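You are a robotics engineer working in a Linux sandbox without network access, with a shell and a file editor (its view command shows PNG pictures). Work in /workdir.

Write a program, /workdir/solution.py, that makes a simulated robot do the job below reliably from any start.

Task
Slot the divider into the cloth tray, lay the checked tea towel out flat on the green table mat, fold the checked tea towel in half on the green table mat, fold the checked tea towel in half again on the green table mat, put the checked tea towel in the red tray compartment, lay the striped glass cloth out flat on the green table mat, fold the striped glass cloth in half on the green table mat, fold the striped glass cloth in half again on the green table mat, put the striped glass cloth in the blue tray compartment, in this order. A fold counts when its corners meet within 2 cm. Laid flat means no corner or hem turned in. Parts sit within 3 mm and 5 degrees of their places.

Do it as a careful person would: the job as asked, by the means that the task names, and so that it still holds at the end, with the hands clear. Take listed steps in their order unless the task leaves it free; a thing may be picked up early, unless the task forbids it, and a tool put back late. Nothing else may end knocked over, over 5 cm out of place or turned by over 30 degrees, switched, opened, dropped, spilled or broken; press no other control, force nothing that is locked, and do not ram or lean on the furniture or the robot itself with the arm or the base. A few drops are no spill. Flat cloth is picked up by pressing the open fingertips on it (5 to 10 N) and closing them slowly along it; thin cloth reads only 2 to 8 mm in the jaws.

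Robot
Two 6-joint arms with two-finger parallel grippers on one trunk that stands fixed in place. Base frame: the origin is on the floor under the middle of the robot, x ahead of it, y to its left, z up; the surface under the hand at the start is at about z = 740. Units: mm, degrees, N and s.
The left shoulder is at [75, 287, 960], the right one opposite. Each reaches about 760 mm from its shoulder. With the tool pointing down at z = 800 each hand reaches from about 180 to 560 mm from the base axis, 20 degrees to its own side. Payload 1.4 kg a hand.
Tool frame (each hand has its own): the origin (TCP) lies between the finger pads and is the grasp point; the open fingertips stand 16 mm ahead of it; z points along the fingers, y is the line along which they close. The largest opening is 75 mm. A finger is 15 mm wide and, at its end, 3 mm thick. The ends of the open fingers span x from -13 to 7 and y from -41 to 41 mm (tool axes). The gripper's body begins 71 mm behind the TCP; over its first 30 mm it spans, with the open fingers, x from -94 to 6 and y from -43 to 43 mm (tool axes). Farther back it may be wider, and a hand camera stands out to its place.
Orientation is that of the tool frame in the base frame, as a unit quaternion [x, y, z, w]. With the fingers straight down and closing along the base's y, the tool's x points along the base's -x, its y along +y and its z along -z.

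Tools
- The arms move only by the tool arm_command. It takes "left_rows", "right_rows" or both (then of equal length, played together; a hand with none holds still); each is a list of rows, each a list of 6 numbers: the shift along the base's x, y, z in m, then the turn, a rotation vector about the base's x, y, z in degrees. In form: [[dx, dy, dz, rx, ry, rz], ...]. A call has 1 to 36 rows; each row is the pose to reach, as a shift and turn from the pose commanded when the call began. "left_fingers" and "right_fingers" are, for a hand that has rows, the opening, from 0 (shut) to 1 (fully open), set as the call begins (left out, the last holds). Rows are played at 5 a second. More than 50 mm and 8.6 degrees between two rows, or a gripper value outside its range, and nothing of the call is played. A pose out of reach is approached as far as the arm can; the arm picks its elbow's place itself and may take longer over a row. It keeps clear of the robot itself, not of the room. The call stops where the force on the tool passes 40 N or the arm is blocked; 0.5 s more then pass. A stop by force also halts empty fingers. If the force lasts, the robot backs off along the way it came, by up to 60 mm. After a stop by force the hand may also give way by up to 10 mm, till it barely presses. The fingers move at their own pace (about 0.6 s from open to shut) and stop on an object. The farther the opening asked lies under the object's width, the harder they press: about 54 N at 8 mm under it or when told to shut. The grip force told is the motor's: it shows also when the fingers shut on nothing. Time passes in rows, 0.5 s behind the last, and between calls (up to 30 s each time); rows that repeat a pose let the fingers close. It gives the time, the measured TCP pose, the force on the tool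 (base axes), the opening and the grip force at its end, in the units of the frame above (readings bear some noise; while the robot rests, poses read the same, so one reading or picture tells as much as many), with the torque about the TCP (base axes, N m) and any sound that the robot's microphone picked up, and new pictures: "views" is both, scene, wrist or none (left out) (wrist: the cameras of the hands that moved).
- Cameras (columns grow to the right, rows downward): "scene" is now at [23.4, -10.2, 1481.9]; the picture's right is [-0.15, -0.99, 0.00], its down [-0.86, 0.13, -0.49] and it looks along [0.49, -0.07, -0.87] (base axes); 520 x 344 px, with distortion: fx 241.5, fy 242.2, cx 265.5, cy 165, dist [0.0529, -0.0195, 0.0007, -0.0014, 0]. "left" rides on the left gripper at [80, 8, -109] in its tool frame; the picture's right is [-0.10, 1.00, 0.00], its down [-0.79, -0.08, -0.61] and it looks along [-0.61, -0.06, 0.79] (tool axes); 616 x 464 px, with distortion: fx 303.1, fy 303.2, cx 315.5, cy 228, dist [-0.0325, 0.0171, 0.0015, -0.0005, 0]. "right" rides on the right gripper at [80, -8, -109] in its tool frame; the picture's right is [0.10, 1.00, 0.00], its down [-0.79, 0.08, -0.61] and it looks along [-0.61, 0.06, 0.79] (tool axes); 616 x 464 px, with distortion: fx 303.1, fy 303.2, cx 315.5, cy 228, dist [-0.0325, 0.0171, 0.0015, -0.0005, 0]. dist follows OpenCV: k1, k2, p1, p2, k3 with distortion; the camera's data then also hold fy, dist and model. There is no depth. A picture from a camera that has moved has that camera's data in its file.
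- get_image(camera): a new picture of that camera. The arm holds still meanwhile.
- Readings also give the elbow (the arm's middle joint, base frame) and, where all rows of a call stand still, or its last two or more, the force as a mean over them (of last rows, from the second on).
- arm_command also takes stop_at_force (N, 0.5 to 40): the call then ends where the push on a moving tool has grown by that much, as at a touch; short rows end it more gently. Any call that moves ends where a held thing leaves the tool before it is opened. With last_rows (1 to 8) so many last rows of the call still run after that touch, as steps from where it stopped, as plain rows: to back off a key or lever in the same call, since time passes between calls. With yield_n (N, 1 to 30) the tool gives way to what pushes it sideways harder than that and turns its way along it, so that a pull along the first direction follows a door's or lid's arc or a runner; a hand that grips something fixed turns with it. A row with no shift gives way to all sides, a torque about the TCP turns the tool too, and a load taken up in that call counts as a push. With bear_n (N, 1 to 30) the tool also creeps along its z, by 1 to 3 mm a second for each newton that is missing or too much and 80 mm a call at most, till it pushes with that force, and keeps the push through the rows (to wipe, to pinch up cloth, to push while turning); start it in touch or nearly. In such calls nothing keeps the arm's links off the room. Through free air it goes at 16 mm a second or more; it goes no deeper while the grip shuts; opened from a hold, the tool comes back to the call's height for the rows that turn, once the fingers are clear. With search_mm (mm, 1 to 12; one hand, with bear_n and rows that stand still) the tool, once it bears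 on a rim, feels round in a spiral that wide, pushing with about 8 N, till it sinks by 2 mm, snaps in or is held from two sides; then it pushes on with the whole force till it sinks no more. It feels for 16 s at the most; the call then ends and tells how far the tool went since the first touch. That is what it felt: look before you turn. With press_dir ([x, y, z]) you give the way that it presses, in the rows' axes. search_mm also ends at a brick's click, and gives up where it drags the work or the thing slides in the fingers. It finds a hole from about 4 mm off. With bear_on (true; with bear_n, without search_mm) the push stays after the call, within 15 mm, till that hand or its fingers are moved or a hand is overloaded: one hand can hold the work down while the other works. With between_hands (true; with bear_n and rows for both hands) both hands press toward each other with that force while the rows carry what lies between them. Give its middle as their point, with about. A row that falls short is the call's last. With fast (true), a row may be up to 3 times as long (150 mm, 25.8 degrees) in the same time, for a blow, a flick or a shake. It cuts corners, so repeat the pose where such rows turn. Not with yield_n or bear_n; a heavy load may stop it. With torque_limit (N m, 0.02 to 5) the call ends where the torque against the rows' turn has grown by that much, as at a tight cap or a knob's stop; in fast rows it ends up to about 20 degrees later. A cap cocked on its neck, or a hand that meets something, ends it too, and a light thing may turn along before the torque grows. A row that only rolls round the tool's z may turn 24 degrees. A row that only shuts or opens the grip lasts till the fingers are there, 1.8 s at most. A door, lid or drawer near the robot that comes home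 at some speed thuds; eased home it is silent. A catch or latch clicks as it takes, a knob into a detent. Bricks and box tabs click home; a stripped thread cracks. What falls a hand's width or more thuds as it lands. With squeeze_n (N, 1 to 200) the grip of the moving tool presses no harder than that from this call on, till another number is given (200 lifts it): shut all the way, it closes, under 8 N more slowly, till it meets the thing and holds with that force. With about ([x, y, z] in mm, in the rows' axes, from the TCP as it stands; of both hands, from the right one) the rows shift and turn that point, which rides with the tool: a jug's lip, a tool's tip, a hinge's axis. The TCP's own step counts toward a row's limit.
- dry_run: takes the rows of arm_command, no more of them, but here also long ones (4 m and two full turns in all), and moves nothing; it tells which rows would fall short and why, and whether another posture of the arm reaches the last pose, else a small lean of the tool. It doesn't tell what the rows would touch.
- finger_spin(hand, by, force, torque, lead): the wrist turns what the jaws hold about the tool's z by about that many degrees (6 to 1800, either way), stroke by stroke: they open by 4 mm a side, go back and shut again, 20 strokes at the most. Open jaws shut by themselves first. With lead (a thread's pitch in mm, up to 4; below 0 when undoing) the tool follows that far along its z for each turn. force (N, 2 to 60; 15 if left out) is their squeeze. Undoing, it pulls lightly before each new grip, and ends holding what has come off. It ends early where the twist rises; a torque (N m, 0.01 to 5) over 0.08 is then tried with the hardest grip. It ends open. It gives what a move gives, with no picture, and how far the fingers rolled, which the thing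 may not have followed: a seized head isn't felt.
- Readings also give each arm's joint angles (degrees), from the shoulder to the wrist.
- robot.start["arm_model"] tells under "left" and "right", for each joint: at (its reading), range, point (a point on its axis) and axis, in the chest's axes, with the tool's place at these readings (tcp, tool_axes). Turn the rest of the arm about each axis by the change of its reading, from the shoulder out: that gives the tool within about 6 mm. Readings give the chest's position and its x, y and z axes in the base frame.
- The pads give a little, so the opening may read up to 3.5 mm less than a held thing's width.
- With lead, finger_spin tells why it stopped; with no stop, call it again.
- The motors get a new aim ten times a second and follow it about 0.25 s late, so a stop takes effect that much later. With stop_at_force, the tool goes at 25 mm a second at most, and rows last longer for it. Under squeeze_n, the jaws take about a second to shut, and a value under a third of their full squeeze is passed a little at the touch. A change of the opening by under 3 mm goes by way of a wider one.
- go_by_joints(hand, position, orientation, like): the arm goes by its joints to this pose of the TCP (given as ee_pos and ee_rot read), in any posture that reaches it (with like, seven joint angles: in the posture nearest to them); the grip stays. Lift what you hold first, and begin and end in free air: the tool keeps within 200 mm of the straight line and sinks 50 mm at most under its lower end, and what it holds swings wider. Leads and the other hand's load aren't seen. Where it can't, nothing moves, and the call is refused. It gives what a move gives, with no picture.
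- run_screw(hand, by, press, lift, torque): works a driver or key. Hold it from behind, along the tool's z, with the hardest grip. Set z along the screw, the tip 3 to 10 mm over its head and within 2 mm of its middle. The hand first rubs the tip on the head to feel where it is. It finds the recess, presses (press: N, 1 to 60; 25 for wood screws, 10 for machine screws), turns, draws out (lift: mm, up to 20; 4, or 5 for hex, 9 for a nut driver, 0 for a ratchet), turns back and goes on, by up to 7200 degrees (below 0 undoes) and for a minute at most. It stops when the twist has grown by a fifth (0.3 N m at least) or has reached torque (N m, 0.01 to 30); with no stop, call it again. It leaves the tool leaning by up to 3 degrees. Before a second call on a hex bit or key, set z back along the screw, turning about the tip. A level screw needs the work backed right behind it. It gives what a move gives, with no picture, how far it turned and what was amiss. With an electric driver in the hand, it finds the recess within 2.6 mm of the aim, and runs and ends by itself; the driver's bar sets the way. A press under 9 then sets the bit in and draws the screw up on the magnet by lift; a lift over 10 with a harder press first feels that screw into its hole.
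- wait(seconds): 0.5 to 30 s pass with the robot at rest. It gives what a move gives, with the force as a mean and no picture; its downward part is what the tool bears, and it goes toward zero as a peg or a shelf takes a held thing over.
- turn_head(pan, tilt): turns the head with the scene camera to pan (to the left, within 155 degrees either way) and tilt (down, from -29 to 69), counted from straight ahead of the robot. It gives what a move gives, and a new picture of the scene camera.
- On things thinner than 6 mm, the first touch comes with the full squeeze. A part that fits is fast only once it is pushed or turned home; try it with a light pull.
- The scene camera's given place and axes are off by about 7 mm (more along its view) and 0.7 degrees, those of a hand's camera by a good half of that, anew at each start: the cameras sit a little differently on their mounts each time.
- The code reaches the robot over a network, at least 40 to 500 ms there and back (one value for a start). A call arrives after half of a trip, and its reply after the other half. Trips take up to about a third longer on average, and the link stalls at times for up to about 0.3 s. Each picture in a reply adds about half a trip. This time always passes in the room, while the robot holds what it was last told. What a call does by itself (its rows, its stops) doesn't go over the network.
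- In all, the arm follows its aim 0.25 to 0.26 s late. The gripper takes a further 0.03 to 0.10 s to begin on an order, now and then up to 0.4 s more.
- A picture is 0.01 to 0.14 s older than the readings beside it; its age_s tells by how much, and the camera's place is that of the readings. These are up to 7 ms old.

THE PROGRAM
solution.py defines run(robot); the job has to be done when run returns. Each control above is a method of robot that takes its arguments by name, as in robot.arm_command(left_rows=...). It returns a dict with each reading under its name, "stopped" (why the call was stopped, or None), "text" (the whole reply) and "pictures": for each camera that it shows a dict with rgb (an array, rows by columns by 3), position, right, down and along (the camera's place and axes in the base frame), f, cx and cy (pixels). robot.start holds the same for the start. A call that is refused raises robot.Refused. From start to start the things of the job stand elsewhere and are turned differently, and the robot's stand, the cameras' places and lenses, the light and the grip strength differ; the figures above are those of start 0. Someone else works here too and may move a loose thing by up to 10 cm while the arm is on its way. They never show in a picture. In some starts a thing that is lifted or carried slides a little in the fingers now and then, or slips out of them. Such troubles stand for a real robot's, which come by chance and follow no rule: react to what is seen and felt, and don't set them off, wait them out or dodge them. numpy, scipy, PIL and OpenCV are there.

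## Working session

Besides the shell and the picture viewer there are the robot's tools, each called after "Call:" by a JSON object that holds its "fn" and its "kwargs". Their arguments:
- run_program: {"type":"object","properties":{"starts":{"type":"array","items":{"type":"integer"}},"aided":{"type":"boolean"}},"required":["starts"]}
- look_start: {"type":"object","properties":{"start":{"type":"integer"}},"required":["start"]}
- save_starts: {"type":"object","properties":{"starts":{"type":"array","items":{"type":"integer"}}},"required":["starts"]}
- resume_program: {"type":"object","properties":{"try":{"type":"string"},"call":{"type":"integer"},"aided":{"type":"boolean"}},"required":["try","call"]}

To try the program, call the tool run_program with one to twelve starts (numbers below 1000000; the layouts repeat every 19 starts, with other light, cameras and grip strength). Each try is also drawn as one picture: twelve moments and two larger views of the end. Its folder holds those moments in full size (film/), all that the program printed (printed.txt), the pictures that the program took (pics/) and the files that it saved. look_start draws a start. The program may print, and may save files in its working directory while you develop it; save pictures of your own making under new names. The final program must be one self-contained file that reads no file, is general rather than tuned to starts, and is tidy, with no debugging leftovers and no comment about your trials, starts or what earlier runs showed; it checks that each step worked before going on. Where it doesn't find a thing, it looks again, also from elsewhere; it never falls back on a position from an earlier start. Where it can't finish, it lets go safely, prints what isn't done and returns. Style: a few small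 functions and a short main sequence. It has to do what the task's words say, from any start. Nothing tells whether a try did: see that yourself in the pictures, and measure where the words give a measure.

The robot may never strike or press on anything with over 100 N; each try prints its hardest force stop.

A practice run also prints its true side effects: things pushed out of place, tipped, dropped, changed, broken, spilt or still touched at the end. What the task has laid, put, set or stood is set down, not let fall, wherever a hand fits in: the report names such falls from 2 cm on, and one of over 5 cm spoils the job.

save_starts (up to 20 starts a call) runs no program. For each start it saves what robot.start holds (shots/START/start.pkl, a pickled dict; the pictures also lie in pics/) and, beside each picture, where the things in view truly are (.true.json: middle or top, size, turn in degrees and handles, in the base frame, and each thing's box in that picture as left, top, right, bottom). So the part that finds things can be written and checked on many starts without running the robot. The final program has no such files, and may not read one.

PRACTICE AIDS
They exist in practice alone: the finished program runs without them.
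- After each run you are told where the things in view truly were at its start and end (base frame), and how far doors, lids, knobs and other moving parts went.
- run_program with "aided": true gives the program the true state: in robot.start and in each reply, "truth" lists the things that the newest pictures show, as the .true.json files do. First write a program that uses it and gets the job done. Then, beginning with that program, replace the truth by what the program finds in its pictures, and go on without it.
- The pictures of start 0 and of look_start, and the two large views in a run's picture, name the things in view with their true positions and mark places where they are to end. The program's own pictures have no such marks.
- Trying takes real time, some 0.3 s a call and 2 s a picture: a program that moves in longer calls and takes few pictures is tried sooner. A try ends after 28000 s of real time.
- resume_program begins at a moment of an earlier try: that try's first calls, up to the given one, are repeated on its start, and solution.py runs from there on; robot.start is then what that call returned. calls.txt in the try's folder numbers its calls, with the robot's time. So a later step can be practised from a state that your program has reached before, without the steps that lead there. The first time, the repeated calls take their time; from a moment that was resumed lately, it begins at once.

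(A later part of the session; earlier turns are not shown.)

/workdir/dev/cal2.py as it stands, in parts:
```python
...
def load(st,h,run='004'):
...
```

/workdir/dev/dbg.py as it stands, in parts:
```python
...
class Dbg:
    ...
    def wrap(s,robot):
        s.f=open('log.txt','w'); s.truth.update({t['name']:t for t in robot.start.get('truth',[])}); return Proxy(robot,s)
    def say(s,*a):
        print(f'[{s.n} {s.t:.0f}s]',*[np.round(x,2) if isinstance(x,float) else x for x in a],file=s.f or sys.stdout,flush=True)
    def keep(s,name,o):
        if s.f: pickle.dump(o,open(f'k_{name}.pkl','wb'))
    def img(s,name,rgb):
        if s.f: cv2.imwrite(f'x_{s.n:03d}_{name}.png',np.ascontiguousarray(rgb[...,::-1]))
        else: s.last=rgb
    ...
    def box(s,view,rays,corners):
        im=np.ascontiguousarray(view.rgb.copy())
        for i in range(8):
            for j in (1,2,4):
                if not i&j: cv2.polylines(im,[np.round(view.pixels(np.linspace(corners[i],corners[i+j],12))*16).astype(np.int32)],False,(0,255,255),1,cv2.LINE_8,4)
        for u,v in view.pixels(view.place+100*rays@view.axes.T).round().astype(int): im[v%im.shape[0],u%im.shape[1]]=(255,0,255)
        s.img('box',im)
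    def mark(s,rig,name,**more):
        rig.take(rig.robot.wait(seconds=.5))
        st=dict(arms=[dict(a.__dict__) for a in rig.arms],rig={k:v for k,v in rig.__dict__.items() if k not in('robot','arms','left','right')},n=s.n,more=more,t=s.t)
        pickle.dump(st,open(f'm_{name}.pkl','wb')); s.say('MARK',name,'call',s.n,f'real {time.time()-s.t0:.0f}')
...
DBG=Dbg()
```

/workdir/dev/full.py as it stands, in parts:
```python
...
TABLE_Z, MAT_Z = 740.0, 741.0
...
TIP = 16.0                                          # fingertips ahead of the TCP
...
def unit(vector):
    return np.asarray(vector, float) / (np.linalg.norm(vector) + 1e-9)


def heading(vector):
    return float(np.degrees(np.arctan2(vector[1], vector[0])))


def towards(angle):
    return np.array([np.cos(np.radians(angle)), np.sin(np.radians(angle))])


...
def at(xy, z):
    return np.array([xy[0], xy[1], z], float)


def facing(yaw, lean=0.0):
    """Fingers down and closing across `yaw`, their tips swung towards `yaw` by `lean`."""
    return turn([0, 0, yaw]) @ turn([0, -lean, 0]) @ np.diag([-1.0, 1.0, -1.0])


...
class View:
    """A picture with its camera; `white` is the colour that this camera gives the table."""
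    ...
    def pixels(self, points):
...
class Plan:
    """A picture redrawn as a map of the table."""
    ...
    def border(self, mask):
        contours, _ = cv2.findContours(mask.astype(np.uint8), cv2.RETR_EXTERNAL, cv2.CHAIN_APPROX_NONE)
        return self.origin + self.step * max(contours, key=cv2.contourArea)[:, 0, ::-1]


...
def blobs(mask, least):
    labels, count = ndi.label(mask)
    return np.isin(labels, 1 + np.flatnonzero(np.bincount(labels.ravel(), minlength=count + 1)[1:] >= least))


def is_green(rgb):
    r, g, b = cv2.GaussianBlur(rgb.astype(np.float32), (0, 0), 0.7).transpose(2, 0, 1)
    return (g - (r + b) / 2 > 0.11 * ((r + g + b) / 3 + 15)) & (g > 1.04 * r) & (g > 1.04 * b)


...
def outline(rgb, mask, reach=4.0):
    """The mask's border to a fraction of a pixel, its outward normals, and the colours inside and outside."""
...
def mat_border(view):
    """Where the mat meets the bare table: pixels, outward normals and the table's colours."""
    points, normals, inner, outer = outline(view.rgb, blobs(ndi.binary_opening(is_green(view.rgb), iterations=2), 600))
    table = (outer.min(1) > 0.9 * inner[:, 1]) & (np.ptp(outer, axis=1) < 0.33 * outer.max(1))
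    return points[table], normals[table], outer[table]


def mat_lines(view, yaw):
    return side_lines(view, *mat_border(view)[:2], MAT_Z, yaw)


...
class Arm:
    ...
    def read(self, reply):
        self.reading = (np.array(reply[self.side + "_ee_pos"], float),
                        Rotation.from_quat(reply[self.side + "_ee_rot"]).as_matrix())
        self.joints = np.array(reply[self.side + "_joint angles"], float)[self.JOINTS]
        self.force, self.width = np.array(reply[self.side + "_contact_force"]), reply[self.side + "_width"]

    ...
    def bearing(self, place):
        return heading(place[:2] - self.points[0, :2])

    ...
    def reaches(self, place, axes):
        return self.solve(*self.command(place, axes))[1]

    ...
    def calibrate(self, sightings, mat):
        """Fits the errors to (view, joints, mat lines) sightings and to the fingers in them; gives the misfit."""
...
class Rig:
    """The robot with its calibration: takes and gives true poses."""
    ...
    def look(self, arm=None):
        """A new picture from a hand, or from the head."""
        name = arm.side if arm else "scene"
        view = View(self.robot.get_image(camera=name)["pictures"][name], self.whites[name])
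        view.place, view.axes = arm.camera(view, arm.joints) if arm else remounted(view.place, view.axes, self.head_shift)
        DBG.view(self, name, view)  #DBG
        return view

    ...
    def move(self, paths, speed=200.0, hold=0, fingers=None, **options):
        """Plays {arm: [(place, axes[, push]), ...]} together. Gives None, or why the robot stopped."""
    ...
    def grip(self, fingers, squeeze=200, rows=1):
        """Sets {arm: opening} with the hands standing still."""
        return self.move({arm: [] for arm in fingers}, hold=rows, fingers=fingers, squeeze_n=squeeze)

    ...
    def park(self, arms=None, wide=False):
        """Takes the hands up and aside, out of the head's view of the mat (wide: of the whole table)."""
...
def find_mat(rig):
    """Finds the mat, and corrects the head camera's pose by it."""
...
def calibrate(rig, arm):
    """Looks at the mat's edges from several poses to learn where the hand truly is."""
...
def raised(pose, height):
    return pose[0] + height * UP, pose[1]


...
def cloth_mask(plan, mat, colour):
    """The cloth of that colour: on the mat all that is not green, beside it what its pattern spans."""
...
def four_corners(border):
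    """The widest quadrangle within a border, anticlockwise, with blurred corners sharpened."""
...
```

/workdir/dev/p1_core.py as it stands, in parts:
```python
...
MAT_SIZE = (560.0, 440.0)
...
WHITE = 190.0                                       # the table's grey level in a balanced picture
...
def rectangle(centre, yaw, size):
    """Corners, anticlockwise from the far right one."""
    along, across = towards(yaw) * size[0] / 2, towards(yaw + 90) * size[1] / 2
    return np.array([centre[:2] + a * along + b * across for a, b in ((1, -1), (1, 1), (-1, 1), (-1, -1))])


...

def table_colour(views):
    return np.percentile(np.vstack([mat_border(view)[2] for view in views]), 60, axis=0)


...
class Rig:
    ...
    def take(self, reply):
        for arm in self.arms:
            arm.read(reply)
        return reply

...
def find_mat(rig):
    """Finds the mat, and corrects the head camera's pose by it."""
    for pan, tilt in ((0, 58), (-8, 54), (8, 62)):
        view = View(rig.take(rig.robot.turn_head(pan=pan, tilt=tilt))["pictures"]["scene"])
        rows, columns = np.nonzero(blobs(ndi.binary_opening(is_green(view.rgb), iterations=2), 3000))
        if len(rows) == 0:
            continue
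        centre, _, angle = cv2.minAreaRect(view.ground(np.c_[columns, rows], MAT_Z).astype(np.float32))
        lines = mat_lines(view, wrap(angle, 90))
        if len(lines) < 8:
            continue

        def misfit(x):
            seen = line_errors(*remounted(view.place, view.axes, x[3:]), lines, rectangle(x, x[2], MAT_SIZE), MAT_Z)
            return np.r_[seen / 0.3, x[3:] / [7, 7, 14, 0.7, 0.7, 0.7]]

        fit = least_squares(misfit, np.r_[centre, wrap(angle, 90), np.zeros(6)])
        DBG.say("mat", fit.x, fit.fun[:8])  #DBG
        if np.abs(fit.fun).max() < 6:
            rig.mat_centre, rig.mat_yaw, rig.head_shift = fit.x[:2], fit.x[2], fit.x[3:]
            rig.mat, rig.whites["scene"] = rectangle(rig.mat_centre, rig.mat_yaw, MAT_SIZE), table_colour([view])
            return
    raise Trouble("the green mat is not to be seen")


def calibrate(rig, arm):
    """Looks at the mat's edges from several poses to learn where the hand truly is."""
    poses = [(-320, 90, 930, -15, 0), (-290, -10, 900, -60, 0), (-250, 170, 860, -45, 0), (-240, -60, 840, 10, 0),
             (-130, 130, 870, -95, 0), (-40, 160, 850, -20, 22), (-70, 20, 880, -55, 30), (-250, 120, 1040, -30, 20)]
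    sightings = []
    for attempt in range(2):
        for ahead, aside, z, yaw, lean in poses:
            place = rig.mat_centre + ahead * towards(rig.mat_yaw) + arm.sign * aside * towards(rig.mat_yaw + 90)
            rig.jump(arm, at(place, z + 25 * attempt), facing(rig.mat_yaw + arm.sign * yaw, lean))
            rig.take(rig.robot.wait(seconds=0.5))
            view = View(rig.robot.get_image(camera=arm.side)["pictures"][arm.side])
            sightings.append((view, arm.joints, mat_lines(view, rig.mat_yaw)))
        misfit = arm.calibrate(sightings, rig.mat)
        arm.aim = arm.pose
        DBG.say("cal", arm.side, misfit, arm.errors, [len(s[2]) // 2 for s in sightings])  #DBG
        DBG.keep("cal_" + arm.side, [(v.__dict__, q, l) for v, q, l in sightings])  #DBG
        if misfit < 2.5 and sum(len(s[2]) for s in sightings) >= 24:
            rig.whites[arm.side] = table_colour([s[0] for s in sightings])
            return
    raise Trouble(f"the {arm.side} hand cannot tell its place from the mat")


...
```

```bash
cd /workdir; for f in build.py dbg.py exp.py e3.py e4.py e5.py off.py last.sh mont.py; do echo "=== $f"; cat dev/$f; done
```

```text
=== build.py
import sys,glob,re
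parts=sorted(glob.glob('/workdir/dev/p[0-9]_*.py'))
if sys.argv[1]=='final':
    s='\n\n'.join(open(p).read() for p in parts)
    s=''.join(l for l in s.splitlines(True) if '#DBG' not in l)
    open('/workdir/solution.py','w').write(s)
else:
    s='\n\n'.join(open(p).read() for p in parts)
    s="import sys; sys.path.insert(0,'/workdir/dev')\nfrom dbg import DBG\n"+s
    open('/workdir/dev/full.py','w').write(s)
    if sys.argv[1]!='lib':
        if sys.argv[1]!='dev': s+='\n\n'+open(sys.argv[1]).read()
        open('/workdir/solution.py','w').write(s)
=== dbg.py
import pickle, sys, os, time, cv2, numpy as np
np.set_printoptions(precision=1,suppress=True,linewidth=200)
class Proxy:
    def __init__(s,robot,d): s._r=robot; s._d=d; s.start=robot.start; s.Refused=robot.Refused
    def __getattr__(s,n):
        f=getattr(s._r,n)
        def g(**k):
            s._d.n+=1
            r=f(**k)
            if 't' in r: s._d.t=r['t']
            if r.get('truth'): s._d.truth.update({t['name']:t for t in r['truth']})
            return r
        return g
class Dbg:
    def __init__(s): s.n=0; s.t=0; s.truth={}; s.f=None; s.t0=time.time(); s.k=0
    def wrap(s,robot):
        s.f=open('log.txt','w'); s.truth.update({t['name']:t for t in robot.start.get('truth',[])}); return Proxy(robot,s)
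    def say(s,*a):
        print(f'[{s.n} {s.t:.0f}s]',*[np.round(x,2) if isinstance(x,float) else x for x in a],file=s.f or sys.stdout,flush=True)
    def keep(s,name,o):
        if s.f: pickle.dump(o,open(f'k_{name}.pkl','wb'))
    def img(s,name,rgb):
        if s.f: cv2.imwrite(f'x_{s.n:03d}_{name}.png',np.ascontiguousarray(rgb[...,::-1]))
        else: s.last=rgb
    def moved(s,rig,arms,reply):
        who=sys._getframe(2).f_code.co_name
        if who in('grip','park','jump'): who=sys._getframe(3).f_code.co_name+'.'+who
        s.say('  .',who,*[f"|{a.side[0]} {a.pose[0]} e{a.pose[0]-a.aim[0]} F{a.force} w{a.width}" for a in arms],reply['stopped'] or '')
        extra=[l for l in reply['text'].split('\n') if not l.startswith(('left_','right_','chest','head','t:')) and 'joints allow' not in l]
        if extra: s.say('    !',extra)
    def view(s,rig,name,view):
        if not s.f: return
        pickle.dump(dict(view.__dict__,truth=dict(s.truth),mat=rig.mat),open(f'v_{s.n:03d}_{name}.pkl','wb')); s.img(name,view.rgb)
        c=[f"{n[:7]} {np.array(t['corners']).astype(int).tolist()} top {t['top_z']}" for n,t in s.truth.items() if 'corners' in t and n[:7] in getattr(s,'watch','checked striped')]
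        if c: s.say('  pic',name,*c)
    def box(s,view,rays,corners):
        im=np.ascontiguousarray(view.rgb.copy())
        for i in range(8):
            for j in (1,2,4):
                if not i&j: cv2.polylines(im,[np.round(view.pixels(np.linspace(corners[i],corners[i+j],12))*16).astype(np.int32)],False,(0,255,255),1,cv2.LINE_8,4)
        for u,v in view.pixels(view.place+100*rays@view.axes.T).round().astype(int): im[v%im.shape[0],u%im.shape[1]]=(255,0,255)
        s.img('box',im)
    def mark(s,rig,name,**more):
        rig.take(rig.robot.wait(seconds=.5))
        st=dict(arms=[dict(a.__dict__) for a in rig.arms],rig={k:v for k,v in rig.__dict__.items() if k not in('robot','arms','left','right')},n=s.n,more=more,t=s.t)
        pickle.dump(st,open(f'm_{name}.pkl','wb')); s.say('MARK',name,'call',s.n,f'real {time.time()-s.t0:.0f}')
    def resume(s,robot,G,run,name):
        st=pickle.load(open(f'/workdir/runs/{run}/m_{name}.pkl','rb'))
        rig=G['Rig'].__new__(G['Rig']); rig.robot=s.wrap(robot); rig.__dict__.update(st['rig']); s.n=st['n']; s.t=st['t']
        s.say('resume',robot.start.get('t'),st['t'],robot.start.get('left_ee_pos'),st['arms'][0]['reading'][0],robot.start.get('right_ee_pos'),st['arms'][1]['reading'][0])
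        rig.arms=tuple(G['Arm'].__new__(G['Arm']) for _ in range(2))
        for a,d in zip(rig.arms,st['arms']): a.push=0.; a.__dict__.update(d)
        rig.left,rig.right=rig.arms; s.more=st['more']
        return rig
DBG=Dbg()
=== exp.py
def tool_for(arm, xy, yaw, z=MAT_Z, least=0):
    for lean in range(least, 50, 4):
        ax=facing(yaw,lean)
        if arm.reaches(at(xy,z+45)-ax[:,2]*TIP,ax): return ax
    raise Trouble('reach')
def tip(xy,z,ax,push=0): return (at(xy,z)-ax[:,2]*TIP,ax,push)
def pinch(rig,spots,w=50,f=8,z=MAT_Z,sq=6):
    rig.move({a:[tip(xy,z+75,ax),tip(xy,z+25,ax)] for a,(xy,ax) in spots.items()},fingers={a:w for a in spots},squeeze_n=200)
    rig.move({a:[tip(xy,z,ax,f)] for a,(xy,ax) in spots.items()},speed=70,hold=1)
    rig.grip({a:0 for a in spots},squeeze=sq,rows=6)
    rig.grip({a:0 for a in spots},squeeze=50,rows=1)
def topview(view,z=MAT_Z,res=1.5,box=(250,880,-300,450)):
    X,Y=np.meshgrid(np.arange(box[1],box[0],-res),np.arange(box[3],box[2],-res),indexing='ij')
    uv=view.pixels(np.c_[X.ravel(),Y.ravel(),np.full(X.size,z)]).reshape(*X.shape,2).astype(np.float32)
    im=cv2.remap(view.rgb,uv[...,0],uv[...,1],cv2.INTER_CUBIC)
    for x in range(300,box[1],100):
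        for y in range(-300,box[3],100):
            u,v=int((box[3]-y)/res),int((box[1]-x)/res); cv2.drawMarker(im,(u,v),(0,0,0),0,5)
            if y==-200: cv2.putText(im,str(x),(u+4,v),0,.35,(0,0,0))
            if x==800: cv2.putText(im,str(y),(u+4,v-8),0,.35,(0,0,0))
    return im
def shot(rig,name='top'): DBG.img(name,topview(rig.look()))
def see(rig,colour,name='top'):
    v=rig.look(); p=Plan(v); m=cloth_mask(p,rig.mat,colour); b=p.border(m); q=four_corners(b)
    q=np.roll(q,-np.argmax(q@np.array([1,-1.])),0)
    DBG.say('see',q.round().tolist(),np.linalg.norm(q-np.roll(q,-1,0),axis=1),m.sum()*4); DBG.img(name,topview(v,res=1.2,box=(270,750,-290,260)))
    return q
def inset(q,k,a,b=None):
    return q[k]+unit(q[(k+1)%4]-q[k])*a+unit(q[k-1]-q[k])*(a if b is None else b)
def slide(rig,jobs,f=4,w=16):
    ax={a:tool_for(a,max(p,key=lambda x:np.linalg.norm(x-a.points[0,:2])),a.bearing(p[0])) for a,p in jobs.items()}
    rig.move({a:[tip(p[0],MAT_Z+75,ax[a]),tip(p[0],MAT_Z+25,ax[a])] for a,p in jobs.items()},fingers={a:w for a in jobs},squeeze_n=200)
    rig.move({a:[tip(p[0],MAT_Z,ax[a],f)] for a,p in jobs.items()},speed=70,hold=1)
    rig.move({a:[tip(p[1],MAT_Z,ax[a],f)] for a,p in jobs.items()},speed=70,hold=1)
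    rig.move({a:[tip(p[1],MAT_Z+40,ax[a])] for a,p in jobs.items()},speed=100)
=== e3.py
exec(open('/workdir/dev/exp.py').read())
def run(robot):
    rig=DBG.resume(robot,globals(),'012_start1','kite'); L,R=rig.arms; DBG.watch='checked'
    T=rectangle(rig.mat_centre+[-115,0],rig.mat_yaw,(280,400))
    for kl,kr in ((2,3),(1,0),(2,3)):
        q=see(rig,'red')
        slide(rig,{L:(inset(q,kl,25),inset(T,kl,21)),R:(inset(q,kr,25),inset(T,kr,21))}); rig.park()
    q=see(rig,'red')
    DBG.mark(rig,'flat')
    a,b=(q[1]+q[2])/2,(q[0]+q[3])/2; u=unit(b-a); a=a+u*20; b=b-u*20
    al,ar=facing(heading(u)),facing(heading(-u))
    pinch(rig,{L:(a,al),R:(b,ar)}); rig.look(L)
    f=np.array([1,0.])
    P=lambda dx,z,s=5:{L:tip(a+f*dx-u*s,z,al),R:tip(b+f*dx+u*s,z,ar)}
    def go(*ps,**k): rig.move({h:[p[h] for p in ps] for h in (L,R)},**k)
    go(P(0,780),P(0,900),P(50,900),speed=100,hold=3); shot(rig); rig.look(L)
    go(P(30,870),P(-70,775),P(-110,750,2),P(-115,743,0),speed=80,hold=1); rig.look(L)
    rig.grip({L:50,R:50}); rig.park(); see(rig,'red')
    DBG.mark(rig,'half')
    rig.move({L:[(at((330,0),930),facing(-10))]},hold=2); rig.look(L)
=== e4.py
exec(open('/workdir/dev/exp.py').read())
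def run(robot):
    rig=DBG.resume(robot,globals(),'013_start1','half'); L,R=rig.arms; DBG.watch='checked'
    q=see(rig,'red'); c=q.mean(0); u=unit(q[1]+q[2]-q[0]-q[3]); ax=tool_for(R,c,heading(u)-90); DBG.say(c,u,ax)
    rig.move({L:[(at((400,260),830),facing(90,-10))]},fingers={L:75})
    pinch(rig,{R:(c,ax)}); rig.look(R); rig.look(L)
    P=lambda d,z:tip(c+u*d,z,ax)
    rig.move({R:[P(0,800)]},speed=100,hold=2); rig.look(L)
    rig.move({R:[P(0,955),P(60,955)]},speed=100,hold=3); rig.look(L); rig.look(R)
    rig.move({R:[P(30,920),P(-110,780),P(-140,752),P(-145,745)]},speed=80,hold=1); rig.look(L); rig.look(R)
    rig.grip({R:50}); rig.park([R]); rig.look(L); rig.park([L]); see(rig,'red')
    DBG.mark(rig,'quarter')
    rig.move({R:[(at((330,-60),900),facing(0))]},hold=2); rig.look(R)
=== e5.py
def run(robot):
    rig=Rig(DBG.wrap(robot)); DBG.watch=''
    rig.park(wide=True); find_mat(rig); calibrate(rig,rig.right); rig.park(wide=True)
    DBG.mark(rig,'calr')
    slot_divider(rig)
=== off.py
import sys,pickle,glob,os; sys.path.insert(0,'/workdir/dev')
os.system('python3 /workdir/dev/build.py lib')
from full import *
def loadview(f):
    d=pickle.load(open(f,'rb')); v=View.__new__(View); v.__dict__.update(d); return v
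def draw(plan,border=None,pts=(),sc=2,lines=()):
    im=np.ascontiguousarray(cv2.resize(plan.rgb,None,fx=sc,fy=sc,interpolation=cv2.INTER_CUBIC))
    P=lambda p:tuple(np.round(((np.array(p)[:2]-plan.origin)/plan.step+.5)*sc-.5).astype(int)[::-1].tolist())
    if border is not None:
        for p in border[::2]: cv2.circle(im,P(p),0,(255,255,0))
    for p in pts: cv2.drawMarker(im,P(p),(0,0,0),0,9)
    for q in lines: cv2.polylines(im,[np.array([P(p) for p in q])],True,(0,255,255))
    return np.ascontiguousarray(im[::-1,::-1])
def save(ims,cols=2,f='/workdir/v.png'):
    h=max(i.shape[0] for i in ims); w=max(i.shape[1] for i in ims); M=np.zeros((h*((len(ims)+cols-1)//cols),w*cols,3),np.uint8)
    for k,i in enumerate(ims): M[k//cols*h:k//cols*h+i.shape[0],k%cols*w:k%cols*w+i.shape[1]]=i
    cv2.imwrite(f,M[...,::-1])
=== last.sh
rm -f /workdir/v.png
R=${R:-$(ls -dt /workdir/runs/*/ | head -1)}; echo $R; date
cut -c1-${W:-170} $R/log.txt | tail -${N:-60}
python3 /workdir/dev/mont.py /workdir/v.png ${1:-4} ${2:-0.75} $(ls $R/x_*.png | grep -v -E "${X:-scene}")
=== mont.py
import sys,glob
from PIL import Image, ImageDraw
out=sys.argv[1]; cols=int(sys.argv[2]); sc=float(sys.argv[3]); fs=sys.argv[4:]
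ims=[Image.open(f).convert('RGB') for f in fs]
w=int(max(i.width for i in ims)*sc);h=int(max(i.height for i in ims)*sc)
M=Image.new('RGB',(w*cols,h*((len(ims)+cols-1)//cols)))
for k,(i,f) in enumerate(zip(ims,fs)):
    i=i.resize((int(i.width*sc),int(i.height*sc)),Image.LANCZOS); d=ImageDraw.Draw(i); n='/'.join(f.split('/')[-1:]); d.rectangle([0,0,7*len(n),12],fill='black'); d.text((2,0),n,fill='yellow')
    M.paste(i,(k%cols*w,k//cols*h))
M.save(out)
```

View /workdir/start0/pics/000_scene.png

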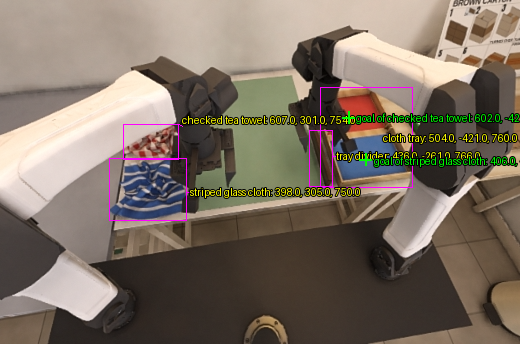

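```bash
cd /workdir; nproc; free -g; ls runs; cat shots/0/pics/000_scene.true.json | head -c 3500; ls runs/017_start23
```

```text
2
               total        used        free      shared  buff/cache   available
Mem:               3           0           3           0           0           3
Swap:              0           0           0
002_start1
003_start0
004_start0
004_start1
004_start2
004_start3
005_start3
006_start3
007_start3
008_start0
008_start1
008_start2
008_start3
009_start1
009_start2
010_start1
011_start1
012_start1
013_start1
014_start1
015_start1
015_start12
015_start4
015_start8
016_start1
016_start12
016_start4
016_start8
017_start20
017_start21
017_start22
017_start23
017_start24
017_start25
017_start26
017_start27
017_start28
017_start29
017_start30
017_start31
{"time_s": 0.0, "things": [{"name": "cloth tray", "centre": [504.0, -421.0, 760.0], "size": [250.0, 390.0, 40.0], "yaw": -90.0, "tilt": 0, "foot_top_z": [740.0, 780.0], "box": [320, 87, 412, 187]}, {"name": "tray divider", "centre": [436.0, -261.0, 766.0], "size": [236.0, 14.0, 52.0], "yaw": 0.0, "tilt": 0, "foot_top_z": [740.0, 792.0], "box": [309, 130, 332, 186]}, {"name": "checked tea towel", "centre": [607.0, 301.0, 754.0], "corners": [[545.0, 413.0, 738.0], [505.0, 185.0, 748.0], [717.0, 207.0, 741.0], [669.0, 407.0, 747.0]], "top_z": 785.0, "box": [123, 124, 178, 159]}, {"name": "green table mat", "top": [575.0, -30.0, 741.0], "size": [440.0, 560.0], "yaw": -90.0}, {"name": "red tray compartment", "top": [602.0, -421.0, 746.0], "size": [234.0, 176.0], "yaw": -90.0}, {"name": "striped glass cloth", "centre": [398.0, 305.0, 750.0], "corners": [[340.0, 432.0, 741.0], [304.0, 191.0, 741.0], [492.0, 191.0, 743.0], [501.0, 406.0, 745.0]], "top_z": 782.0, "box": [109, 158, 186, 220]}, {"name":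 "blue tray compartment", "top": [406.0, -421.0, 746.0], "size": [234.0, 176.0], "yaw": -90.0}]}calls.txt
film
film.png
log.txt
pics
printed.txt
solution.py
```

```bash
cd /workdir; ls runs/017_start23/pics; cat > /tmp/t.py <<'E'
exec(open('/workdir/dev/off.py').read())
import json
from PIL import Image
for f in sorted(glob.glob('/workdir/runs/017_start2[0-9]/pics/*scene.png')):
    if not os.path.basename(f).startswith(('002','001')): continue
    j=json.load(open(f[:-4]+'.json')); 
    j['rgb']=np.array(Image.open(f).convert('RGB'))
    v=View(j); g=blobs(ndi.binary_opening(is_green(v.rgb), iterations=2), 600)
    p,n,i,o=outline(v.rgb,g)
    print(f[-40:],g.sum(),np.median(v.rgb[g],0),np.median(o,0),len(p),len(mat_border(v)[0]),len(mat_lines(v,0)))
E
python3 /tmp/t.py; cat runs/017_start23/pics/002_scene.json
```

```text
000_left.json
000_left.png
000_right.json
000_right.png
000_scene.json
000_scene.png
002_scene.json
002_scene.png
003_scene.json
003_scene.png
004_scene.json
004_scene.png
kdir/runs/017_start20/pics/002_scene.png 16902 [145. 163. 127.] [201.9 194.  176.4] 510 420 8
kdir/runs/017_start21/pics/002_scene.png 17213 [119. 131.  99.] [178.7 161.4 145. ] 516 421 8
kdir/runs/017_start22/pics/002_scene.png 14936 [134. 155. 123.] [189.8 185.7 169.7] 480 391 8
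kdir/runs/017_start23/pics/002_scene.png 12585 [141. 149. 112.] [145.2 150.1 113.9] 774 286 6
kdir/runs/017_start24/pics/002_scene.png 10640 [130. 141. 104.] [188.6 170.2 148.8] 402 319 8
kdir/runs/017_start25/pics/002_scene.png 9648 [121. 136. 107.] [176.1 164.1 152.3] 383 298 8
kdir/runs/017_start26/pics/002_scene.png 10689 [117. 136. 100.] [171.4 158.4 142.9] 404 317 8
kdir/runs/017_start27/pics/002_scene.png 10173 [132. 156. 123.] [190.4 184.3 170.8] 393 313 8
kdir/runs/017_start28/pics/002_scene.png 9928 [152. 170. 125.] [218.5 200.9 176.3] 387 304 8
kdir/runs/017_start29/pics/002_scene.png 18663 [129. 147. 116.] [192.  180.2 165.7] 536 438 8
{"position": [27.2, -0.1, 1485.0], "right": [-0.0015, -1.0, 0.0], "down": [-0.8481, 0.0012, -0.5299], "along": [0.5299, -0.0008, -0.8481], "f": 263.9, "cx": 265.5, "cy": 165.0, "fy": 264.6, "dist": [0.0529, -0.0195, 0.0007, -0.0014, 0], "model": "radial", "age_s": 0.137}
```

```bash
cd /workdir; python3 - <<'E'
s=open('dev/p1_core.py').read()
s=s.replace('''def table_colour(views):
    return np.percentile(np.vstack([mat_border(view)[2] for view in views]), 60, axis=0)
''','''def table_colour(pictures):
    """The colour that a camera gives the table: roughly that of its bright pixels, then that beside the mat."""
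    colours = np.vstack([np.asarray(picture["rgb"], float)[::4, ::4].reshape(-1, 3) for picture in pictures])
    low, high = np.percentile(colours.min(1), [85, 97])
    rough = np.median(colours[(colours.min(1) >= low) & (colours.min(1) <= high)], axis=0)
    beside = np.vstack([mat_border(View(picture, rough))[2] for picture in pictures])
    return rough / WHITE * np.percentile(beside, 60, axis=0) if len(beside) > 50 else rough
''')
s=s.replace('''        view = View(rig.take(rig.robot.turn_head(pan=pan, tilt=tilt))["pictures"]["scene"])
''','''        picture = rig.take(rig.robot.turn_head(pan=pan, tilt=tilt))["pictures"]["scene"]
        rig.whites["scene"] = table_colour([picture])
        view = View(picture, rig.whites["scene"])
''')
s=s.replace('''            rig.mat, rig.whites["scene"] = rectangle(rig.mat_centre, rig.mat_yaw, MAT_SIZE), table_colour([view])
''','''            rig.mat = rectangle(rig.mat_centre, rig.mat_yaw, MAT_SIZE)
''')
s=s.replace('''    sightings = []
    for attempt in range(2):''','''    pictures, postures = [], []
    for attempt in range(2):''')
s=s.replace('''            view = View(rig.robot.get_image(camera=arm.side)["pictures"][arm.side])
            sightings.append((view, arm.joints, mat_lines(view, rig.mat_yaw)))
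''','''            pictures.append(rig.robot.get_image(camera=arm.side)["pictures"][arm.side])
            postures.append(arm.joints)
        rig.whites[arm.side] = table_colour(pictures)
        views = [View(picture, rig.whites[arm.side]) for picture in pictures]
        sightings = [(view, joints, mat_lines(view, rig.mat_yaw)) for view, joints in zip(views, postures)]
''')
s=s.replace('''            rig.whites[arm.side] = table_colour([s[0] for s in sightings])
''','')
s=s.replace('''        DBG.keep("cal_" + arm.side, [(v.__dict__, q, l) for v, q, l in sightings])  #DBG
''','')
open('dev/p1_core.py','w').write(s)
E
cat > /tmp/t.py <<'E'
exec(open('/workdir/dev/off.py').read())
import json
from PIL import Image
def load(f):
    j=json.load(open(f[:-4]+'.json')); j['rgb']=np.array(Image.open(f).convert('RGB')); return j
for d in sorted(glob.glob('/workdir/runs/017_start*')):
    j=load(d+'/pics/002_scene.png'); w=table_colour([j]); v=View(j,w)
    g=blobs(ndi.binary_opening(is_green(v.rgb), iterations=2), 600)
    ps=[load(f) for f in sorted(glob.glob(d+'/pics/*right.png'))[1:9]]
    out=[d[-2:],w,np.median(v.rgb[g],0),len(mat_lines(v,0))]
    if ps:
        w=table_colour(ps); vs=[View(p,w) for p in ps]; out+=[w,np.median(vs[0].rgb[is_green(vs[0].rgb)],0),[len(mat_lines(v,0))//2 for v in vs]]
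    print(*out)
E
python3 /tmp/t.py
```

```text
20 [205.3 195.8 178.7] [134. 158. 135.] 8 [215.1 212.3 196.1] [144. 170. 145.] [3, 3, 2, 2, 3, 3, 2, 4]
21 [191.4 173.1 154.7] [118. 143. 121.] 8 [204.1 184.1 163.1] [122. 144. 123.] [2, 3, 3, 3, 3, 3, 2, 4]
22 [194.1 188.6 172.4] [131. 156. 135.] 8 [198.5 184.1 161.9] [135. 157. 133.] [3, 3, 2, 3, 3, 3, 2, 4]
23 [205.  183.3 159.4] [129. 153. 132.] 8
24 [196.7 178.6 156.7] [125. 150. 126.] 8 [213.7 205.1 186.4] [120. 142. 119.] [3, 3, 3, 3, 3, 3, 2, 4]
25 [189.8 177.8 163.6] [121. 145. 124.] 8 [202.3 190.2 173.4] [134. 155. 132.] [3, 3, 3, 3, 3, 3, 2, 4]
26 [187.8 176.3 154.5] [118. 146. 122.] 8 [213.6 210.  189.3] [116. 140. 118.] [3, 3, 3, 3, 3, 3, 2, 4]
27 [201.7 196.8 179.2] [124. 150. 130.] 8 [198.3 190.4 171. ] [136. 161. 138.] [3, 3, 2, 3, 2, 3, 2, 4]
28 [231.2 218.3 189.3] [124. 148. 125.] 8 [176.5 159.7 136.8] [124. 148. 124.] [3, 3, 3, 3, 3, 3, 2, 4]
29 [198.2 187.9 172.6] [123. 148. 127.] 8 [188.8 175.3 159.4] [123. 146. 123.] [3, 3, 3, 3, 3, 3, 2, 4]
30 [175.3 172.6 164.2] [128. 157. 137.] 8 [179.6 175.8 167.4] [118. 143. 123.] [4, 3, 3, 2, 2, 3, 2, 4]
31 [193.4 190.8 184. ] [127. 153. 133.] 8 [203.9 203.1 193.6] [131. 155. 134.] [3, 3, 3, 3, 3, 3, 2, 4]
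```

```bash
cd /workdir; cat > dev/p4_fold.py <<'E'
# ---------------------------------------------------------------- handling cloth

def tip(xy, z, axes, push=0.0):
    """A pose given by its fingertips."""
    return at(xy, z) - axes[:, 2] * TIP, axes, push


def stance(arm, xy, yaw=None, leans=range(0, 50, 4)):
    """The most upright axes with both fingertips level that reach a spot on the table, or None."""
    for lean in leans:
        axes = facing(arm.bearing(xy) if yaw is None else yaw, lean)
        if arm.reaches(*tip(xy, MAT_Z, axes)[:2]):
            return axes
    return None


def touch(rig, spots, opening, push):
    """Sets the open fingertips of {arm: (xy, axes)} on the cloth."""
    rig.move({arm: [tip(xy, MAT_Z + 75, axes), tip(xy, MAT_Z + 25, axes)] for arm, (xy, axes) in spots.items()},
             fingers=dict.fromkeys(spots, opening), squeeze_n=200)
    rig.move({arm: [tip(xy, MAT_Z, axes, push)] for arm, (xy, axes) in spots.items()}, speed=70, hold=1)


def holding(arms):
    return all(arm.width > 1.0 for arm in arms)


def pinch(rig, spots, opening=50, push=8):
    touch(rig, spots, opening, push)
    rig.grip(dict.fromkeys(spots, 0), squeeze=6, rows=6)
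    rig.grip(dict.fromkeys(spots, 0), squeeze=50)
    return holding(spots)


def let_go(rig, arms, opening=40):
    rig.grip(dict.fromkeys(arms, opening))
    rig.move({arm: [raised(arm.aim, 50)] for arm in arms}, speed=120)


def inset(corners, k, depth):
    return corners[k] + depth * (unit(corners[(k + 1) % 4] - corners[k]) + unit(corners[k - 1] - corners[k]))


def matched(corners, goal):
    """The corners in the order of the goal's."""
    return max((np.roll(corners, k, 0) for k in range(4)), key=lambda c: ((c - c.mean(0)) * (goal - goal.mean(0))).sum())


def fetch(rig, corners, goal):
    """Draws the cloth towards the goal by its leading corner, along its diagonal at the last."""
    k = np.argmax((goal - goal.mean(0)) @ (goal.mean(0) - corners.mean(0)))
    start, end = inset(corners, k, 22), inset(goal, k, 20)
    bend = end + unit(goal.mean(0) - end) * np.linalg.norm(end - start) * 0.55
    way = np.vstack([np.linspace(start, bend, 5)[1:], np.linspace(bend, end, 7)[1:]])
    reach = {arm: [xy for xy in way if np.linalg.norm(xy - arm.points[0, :2]) < 620] for arm in rig.arms
             if stance(arm, start) is not None}
    arm = max(reach, key=lambda arm: (stance(arm, start, leans=[32]) is not None, len(reach[arm])))
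    axes = stance(arm, start)
    if pinch(rig, {arm: (start, axes)}):
        rig.move({arm: [tip(start, MAT_Z + 20, axes)] + [tip(xy, MAT_Z + 25, axes) for xy in reach[arm]]
                  + [tip(reach[arm][-1], MAT_Z + 3, axes)]}, speed=150, hold=1)
    let_go(rig, [arm])


def stroke(rig, ways, push=4):
    """Slides the cloth under the fingertips, {arm: (from, to)}."""
    axes = {arm: stance(arm, max(way, key=lambda xy: np.linalg.norm(xy - arm.points[0, :2])), arm.bearing(way[0]))
            for arm, way in ways.items()}
    touch(rig, {arm: (way[0], axes[arm]) for arm, way in ways.items()}, 16, push)
    rig.move({arm: [tip(way[1], MAT_Z, axes[arm], push)] for arm, way in ways.items()}, speed=70, hold=1)
    rig.move({arm: [tip(way[1], MAT_Z + 40, axes[arm])] for arm, way in ways.items()}, speed=100)


def fold(rig, ends, yaws, lean, half, lay):
    """Lifts the cloth by the two ends of its crease, and lays it down along `lay` with both halves trailing."""
    apart = unit(ends[rig.left] - ends[rig.right])
    spots = {arm: (end - arm.sign * 20 * apart, stance(arm, end, yaws[arm], range(lean, 50, 4))) for arm, end in ends.items()}

    def carry(*steps, **options):
        return rig.move({arm: [tip(xy + ahead * lay + arm.sign * spread * apart, MAT_Z + z, axes) for ahead, z, spread in steps]
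                         for arm, (xy, axes) in spots.items()}, **options)

    if pinch(rig, spots):
        back = -0.45 * half
        carry((0, 40, 5), (0, half + 10, 5), (back, half + 10, 5), speed=100, hold=3)
        DBG.shot(rig)  #DBG
        carry((back + 0.13 * half, 0.86 * half, 5), (back + 0.8 * half, 0.23 * half, 5), (back + 1.07 * half, 9, 2),
              (back + 1.1 * half, 2, 0), speed=80, hold=1)
    let_go(rig, rig.arms, 50)
E
cat >> dev/dbg.py <<'E'
def topview(view,z=741,res=1.5,box=(250,880,-300,450)):
    X,Y=np.meshgrid(np.arange(box[1],box[0],-res),np.arange(box[3],box[2],-res),indexing='ij')
    uv=view.pixels(np.c_[X.ravel(),Y.ravel(),np.full(X.size,z)]).reshape(*X.shape,2).astype(np.float32)
    im=cv2.remap(view.rgb,uv[...,0],uv[...,1],cv2.INTER_CUBIC)
    for x in range(300,box[1],100):
        for y in range(-600,box[3],100):
            u,v=int((box[3]-y)/res),int((box[1]-x)/res); cv2.drawMarker(im,(u,v),(0,0,0),0,5)
    return im
Dbg.top=lambda s,view,name='top',**k: s.img(name,topview(view,**k))
Dbg.shot=lambda s,rig,arm=None: rig.look(arm)
def variant(n,tag):
    for k in range(1000):
        try: os.close(os.open(f'/workdir/dev/lock/{tag}_{k}',os.O_CREAT|os.O_EXCL)); return k%n
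        except FileExistsError: pass
Dbg.variant=lambda s,n,tag: variant(n,tag)
E
mkdir -p dev/lock
cat > dev/exp.py <<'E'
def see(rig,colour,name='top',goal=None):
    v=rig.look(); p=Plan(v); m=cloth_mask(p,rig.mat,colour); b=p.border(m); q=four_corners(b)
    q=matched(q,rig.mat)
    DBG.say('see',q.round().tolist(),np.linalg.norm(q-np.roll(q,-1,0),axis=1),m.sum()*4); DBG.top(v,name,res=1.6,box=(260,760,-290,440))
    return q
def close_up(rig,arm,xy,z=900,yaw=0):
    ax=facing(yaw,-25)
    rig.move({arm:[(at(xy,z),ax)]},hold=2,fingers={arm:75}); rig.look(arm)
def flatten(rig,colour,size=(300,400)):
    L,R=rig.arms
    T=rectangle(rig.mat_centre+[-112,0],rig.mat_yaw,size)
    for i in range(8):
        q=see(rig,colour); d=T-q
        if np.linalg.norm(d.mean(0))>110: fetch(rig,q,T); rig.park(); continue
        if np.linalg.norm(d,axis=1).max()<14: break
        out=(d*(T-T.mean(0))).sum(1)/250
        kl,kr=max(((2,3),(1,0),(1,3),(2,0)),key=lambda p:np.linalg.norm(d[list(p)],axis=1).sum()+out[list(p)].sum())
        way=lambda k:(inset(q,k,25),inset(T,k,22)+unit(d[k])*min(8,np.linalg.norm(d[k])))
        stroke(rig,{L:way(kl),R:way(kr)}); rig.park()
    return q
def fold1(rig,q):
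    L,R=rig.arms; a,b=(q[2]+q[3])/2,(q[0]+q[1])/2; y=heading(b-a)
    fold(rig,{L:a,R:b},{L:y,R:y},0,np.linalg.norm(q[1]+q[2]-q[0]-q[3])/4,towards(y-90))
def fold2(rig,q):
    L,R=rig.arms; a,b=(q[1]+q[2])/2,(q[0]+q[3])/2; y=heading(b-a)
    fold(rig,{L:a,R:b},{L:y,R:y+180},24,np.linalg.norm(q[0]+q[1]-q[2]-q[3])/4,towards(y-90))
E
cat > dev/e6.py <<'E'
exec(open('/workdir/dev/exp.py').read())
def run(robot):
    rig=Rig(DBG.wrap(robot)); DBG.watch=''; L,R=rig.arms
    rig.park(wide=True); find_mat(rig)
    for a in rig.arms: calibrate(rig,a); rig.park(wide=True)
    DBG.mark(rig,'cal')
    q=flatten(rig,'red'); DBG.mark(rig,'flat')
    fold1(rig,q); rig.park(); q=see(rig,'red'); DBG.mark(rig,'half')
    close_up(rig,L,(420,q[1,1]+30),880,-45); rig.park()
    fold2(rig,q); rig.park(); q=see(rig,'red'); DBG.mark(rig,'quarter')
    close_up(rig,L,q[1]+[-30,30],860,-45)
E
python3 dev/build.py dev/e6.py
```

```text
(no output)
```

Call:
{"fn": "run_program", "kwargs": {"starts": [1,2]}}

```text
start 1: the program ran to its end; ended at 273 s after 131 calls; force stops 0; side effects: none; picture: runs/018_start1/film.png
truly, at the start (base frame, mm): cloth tray middle [502.0, -422.0, 760.0], turned -91.0 degrees; tray divider middle [465.0, -266.0, 766.0], turned -3.0 degrees; checked tea towel middle [607.0, 301.0, 754.0]; green table mat top [575.0, -30.0, 741.0], turned -90.0 degrees; red tray compartment top [600.0, -423.0, 746.0], turned -91.0 degrees; striped glass cloth middle [398.0, 305.0, 750.0]; blue tray compartment top [404.0, -420.0, 746.0], turned -91.0 degrees
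truly, at the end (base frame, mm): cloth tray middle [502.0, -422.0, 760.0], turned -91.0 degrees; tray divider middle [465.0, -266.0, 766.0], turned -3.0 degrees; checked tea towel middle [442.0, -26.0, 745.0]; green table mat top [575.0, -30.0, 741.0], turned -90.0 degrees; red tray compartment top [600.0, -423.0, 746.0], turned -91.0 degrees; striped glass cloth middle [429.0, 234.0, 748.0]; blue tray compartment top [404.0, -420.0, 746.0], turned -91.0 degrees; lemon curd jar middle [385.0, -660.0, 766.0], turned -90.0 degrees; shortbread box middle [505.0, -660.0, 756.0], turned 3.0 degrees

start 2: the program ran to its end; ended at 240 s after 131 calls; force stops 0; side effects: none; picture: runs/018_start2/film.png
truly, at the start (base frame, mm): cloth tray middle [505.0, -430.0, 760.0], turned -90.0 degrees; tray divider middle [456.0, -264.0, 766.0], turned 2.0 degrees; checked tea towel middle [607.0, 301.0, 754.0]; green table mat top [575.0, -30.0, 741.0], turned -90.0 degrees; red tray compartment top [603.0, -430.0, 746.0], turned -90.0 degrees; striped glass cloth middle [398.0, 305.0, 750.0]; blue tray compartment top [407.0, -430.0, 746.0], turned -90.0 degrees; lemon curd jar middle [385.0, -660.0, 766.0], turned -90.0 degrees; plum jam jar middle [375.0, -755.0, 766.0], turned -90.0 degrees; shortbread box middle [505.0, -660.0, 756.0], turned 3.0 degrees; fudge box middle [490.0, -750.0, 755.0], turned -4.0 degrees
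truly, at the end (base frame, mm): cloth tray middle [505.0, -430.0, 760.0], turned -90.0 degrees; tray divider middle [456.0, -264.0, 766.0], turned 2.0 degrees; checked tea towel middle [430.0, -28.0, 744.0]; green table mat top [575.0, -30.0, 741.0], turned -90.0 degrees; red tray compartment top [603.0, -430.0, 746.0], turned -90.0 degrees; striped glass cloth middle [399.0, 301.0, 750.0]; blue tray compartment top [407.0, -430.0, 746.0], turned -90.0 degrees; lemon curd jar middle [385.0, -660.0, 766.0], turned -90.0 degrees; shortbread box middle [505.0, -660.0, 756.0], turned 3.0 degrees; plum jam jar middle [375.0, -755.0, 766.0], turned -90.0 degrees
```

```bash
cd /workdir; for s in 1 2; do grep -E "see|MARK|pinch.grip|cal " runs/018_start$s/log.txt | cut -c1-200; done; python3 dev/mont.py v.png 5 0.7 $(ls runs/018_start1/x_*top.png runs/018_start2/x_*top.png)
```

```text
[26 35s] cal left 0.29 [ -0.2  -0.6  -1.   -2.1   2.1  -1.    0.    0.1   0.2 -14.1 -14.5  -0.8   0.1   0.1  -2.3  -0.2   0.1   0.1] [3, 3, 3, 2, 2, 3, 2, 4]
[51 71s] cal right 0.29 [  0.8  -0.7  -0.1   1.7   1.    5.8   0.    0.1   0.3  12.9 -13.4  -2.   -1.2   0.3   2.2  -0.   -0.   -0.1] [3, 3, 2, 2, 3, 3, 2, 4]
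[53 81s] MARK cal call 53 real 68
[54 81s] see [[707.0, 229.0], [698.0, 386.0], [558.0, 394.0], [514.0, 198.0]] [157.3 140.2 200.9 195.2] 35268
[57 93s]   . pinch.grip |l [539.6 225.3 758.1] e[0.2 2.1 1.1] F[-0.2 -0.3  8.5] w6.8 
[58 94s]   . pinch.grip |l [539.6 225.3 758.1] e[0.2 2.1 1.1] F[ 0.3 -0.3  8.1] w6.8 
[63 109s] see [[556.0, -214.0], [602.0, 91.0], [358.0, 67.0], [315.0, -252.0]] [308.8 245.6 321.8 243.7] 78304
[69 124s] see [[602.0, -202.0], [556.0, 174.0], [311.0, 162.0], [306.0, -228.0]] [378.8 245.5 389.6 297.1] 106648
[75 139s] see [[624.0, -236.0], [624.0, 164.0], [354.0, 152.0], [324.0, -230.0]] [400.4 270.3 383.6 299.6] 115896
[81 151s] see [[619.0, -216.0], [588.0, 180.0], [315.0, 167.0], [314.0, -232.0]] [397.5 274.  399.2 305.4] 114472
[87 166s] see [[614.0, -226.0], [625.0, 167.0], [354.0, 168.0], [313.0, -222.0]] [392.9 271.  392.1 300.9] 117000
[93 178s] see [[614.0, -217.0], [586.0, 180.0], [312.0, 158.0], [312.0, -236.0]] [397.5 275.  393.7 301.7] 115416
[99 192s] see [[621.0, -237.0], [630.0, 167.0], [358.0, 168.0], [318.0, -216.0]] [404.3 272.3 386.1 303.9] 118288
[105 206s] MARK flat call 105 real 259
[108 218s]   . pinch.grip |l [354.5  18.8 806.5] e[ 1.1 -0.4 -1. ] F[0.8 0.2 1. ] w0.0 |r [555.9 -72.5 809.8] e[ 1.   0.7 -1.2] F[-0.9 -0.9  0.2] w0.2 
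[109 219s]   . pinch.grip |l [354.5  18.8 806.5] e[ 1.1 -0.4 -1. ] F[ 0.2 -1.   1.1] w0.0 |r [555.9 -72.5 809.8] e[ 1.   0.7 -1.2] F[-1.9 -1.  -0.2] w0.2 
[113 226s] see [[615.0, -215.0], [585.0, 180.0], [310.0, 158.0], [313.0, -238.0]] [396.4 275.5 396.  302.6] 115840
[114 228s] MARK half call 114 real 285
[120 247s]   . pinch.grip |l [453.2 155.  760.5] e[ 5.3 -0.5  4.9] F[-1.5  1.1 10.7] w10.7 |r [ 461.7 -213.3  758.3] e[-1.9 -0.2  2.7] F[-1.5 -0.3 11.2] w10.9 
[121 248s]   . pinch.grip |l [453.3 154.1 760.3] e[ 5.4 -1.4  4.7] F[-1.2  0.8 11.2] w3.2 |r [ 463.5 -212.9  758. ] e[-0.1  0.2  2.3] F[-1.2  0.  10.7] w2.6 
[128 266s] see [[537.0, -219.0], [516.0, 164.0], [380.0, 142.0], [384.0, -228.0]] [383.3 137.8 370.  153.6] 60032
[129 268s] MARK quarter call 129 real 370
[26 28s] cal left 0.59 [ -0.2  -0.9  -0.3  -2.8   1.5  -0.8   0.    0.1   0.1 -17.6   2.   -0.8  -1.8  -3.1   7.3  -0.4   0.4   0.2] [3, 3, 4, 2, 3, 3, 2, 4]
[51 58s] cal right 0.53 [ 0.6 -0.1 -0.8  5.5 -0.4 -1.4  0.   0.1  0.3 27.4  2.  -5.8  5.7 -0.4 -3.8 -0.6 -0.8  0.2] [3, 3, 3, 3, 3, 3, 2, 4]
[53 67s] MARK cal call 53 real 62
[54 67s] see [[704.0, 245.0], [674.0, 422.0], [516.0, 364.0], [518.0, 206.0]] [180.  168.4 158.4 189.9] 36332
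[57 78s]   . pinch.grip |l [538.7 237.5 757.8] e[0.6 4.9 0.8] F[2.1 0.7 7.9] w9.5 
[58 79s]   . pinch.grip |l [539.6 236.5 757.9] e[1.4 3.9 1. ] F[1.4 0.6 7.7] w2.3 
[63 93s] see [[544.0, -236.0], [641.0, 62.0], [338.0, 118.0], [302.0, -238.0]] [313.4 307.7 357.6 242.4] 88164
[69 108s] see [[594.0, -224.0], [622.0, 177.0], [323.0, 171.0], [336.0, -220.0]] [401.8 299.3 391.6 257.9] 111136
[75 118s] see [[593.0, -223.0], [616.0, 181.0], [308.0, 170.0], [310.0, -228.0]] [404.2 308.2 397.6 282.6] 118760
[81 130s] see [[603.0, -219.0], [618.0, 181.0], [313.0, 192.0], [302.0, -217.0]] [399.6 305.  408.5 300.9] 121200
[87 142s] see [[604.0, -218.0], [617.0, 182.0], [316.0, 184.0], [302.0, -217.0]] [400.9 300.9 401.6 302.3] 121372
[93 154s] see [[604.0, -218.0], [616.0, 176.0], [310.0, 178.0], [302.0, -217.0]] [394.6 306.  394.8 301.9] 121168
[99 166s] see [[605.0, -217.0], [614.0, 187.0], [312.0, 180.0], [302.0, -214.0]] [404.2 302.1 394.1 303. ] 121172
[105 180s] MARK flat call 105 real 221
[108 190s]   . pinch.grip |l [326.7  21.5 836. ] e[-1.  -0.2 -1.5] F[-1.3  0.8 -0.3] w0.0 |r [559.  -46.1 843.1] e[-1.1 -0.1 -1.4] F[ 0.9 -0.2  0.8] w0.2 
[109 191s]   . pinch.grip |l [326.7  21.5 836. ] e[-1.  -0.2 -1.5] F[-0.3  0.6 -0.2] w0.0 |r [559.  -46.1 843.1] e[-1.1 -0.1 -1.4] F[1.1 1.5 0.7] w0.2 
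[113 197s] see [[605.0, -216.0], [613.0, 187.0], [310.0, 180.0], [302.0, -214.0]] [403.6 303.5 394.1 302.7] 121412
[114 199s] MARK half call 114 real 239
[120 216s]   . pinch.grip |l [453.8 171.  758.6] e[-7.6  1.   3. ] F[-0.7  0.4 12.2] w13.2 |r [ 445.5 -203.   755.7] e[-8.1 -1.3  0. ] F[-1.6 -0.5 10.5] w2.7 
[121 218s]   . pinch.grip |l [453.4 170.9 758.6] e[-8.   0.9  3. ] F[-2.1  1.9 11.6] w9.2 |r [ 445.4 -203.   755.7] e[-8.2 -1.2  0.1] F[ 0.8 -0.5 10.2] w2.1 
[128 235s] see [[524.0, -201.0], [521.0, 187.0], [362.0, 176.0], [351.0, -223.0]] [388.2 159.8 399.  174.7] 66396
[129 236s] MARK quarter call 129 real 336
```

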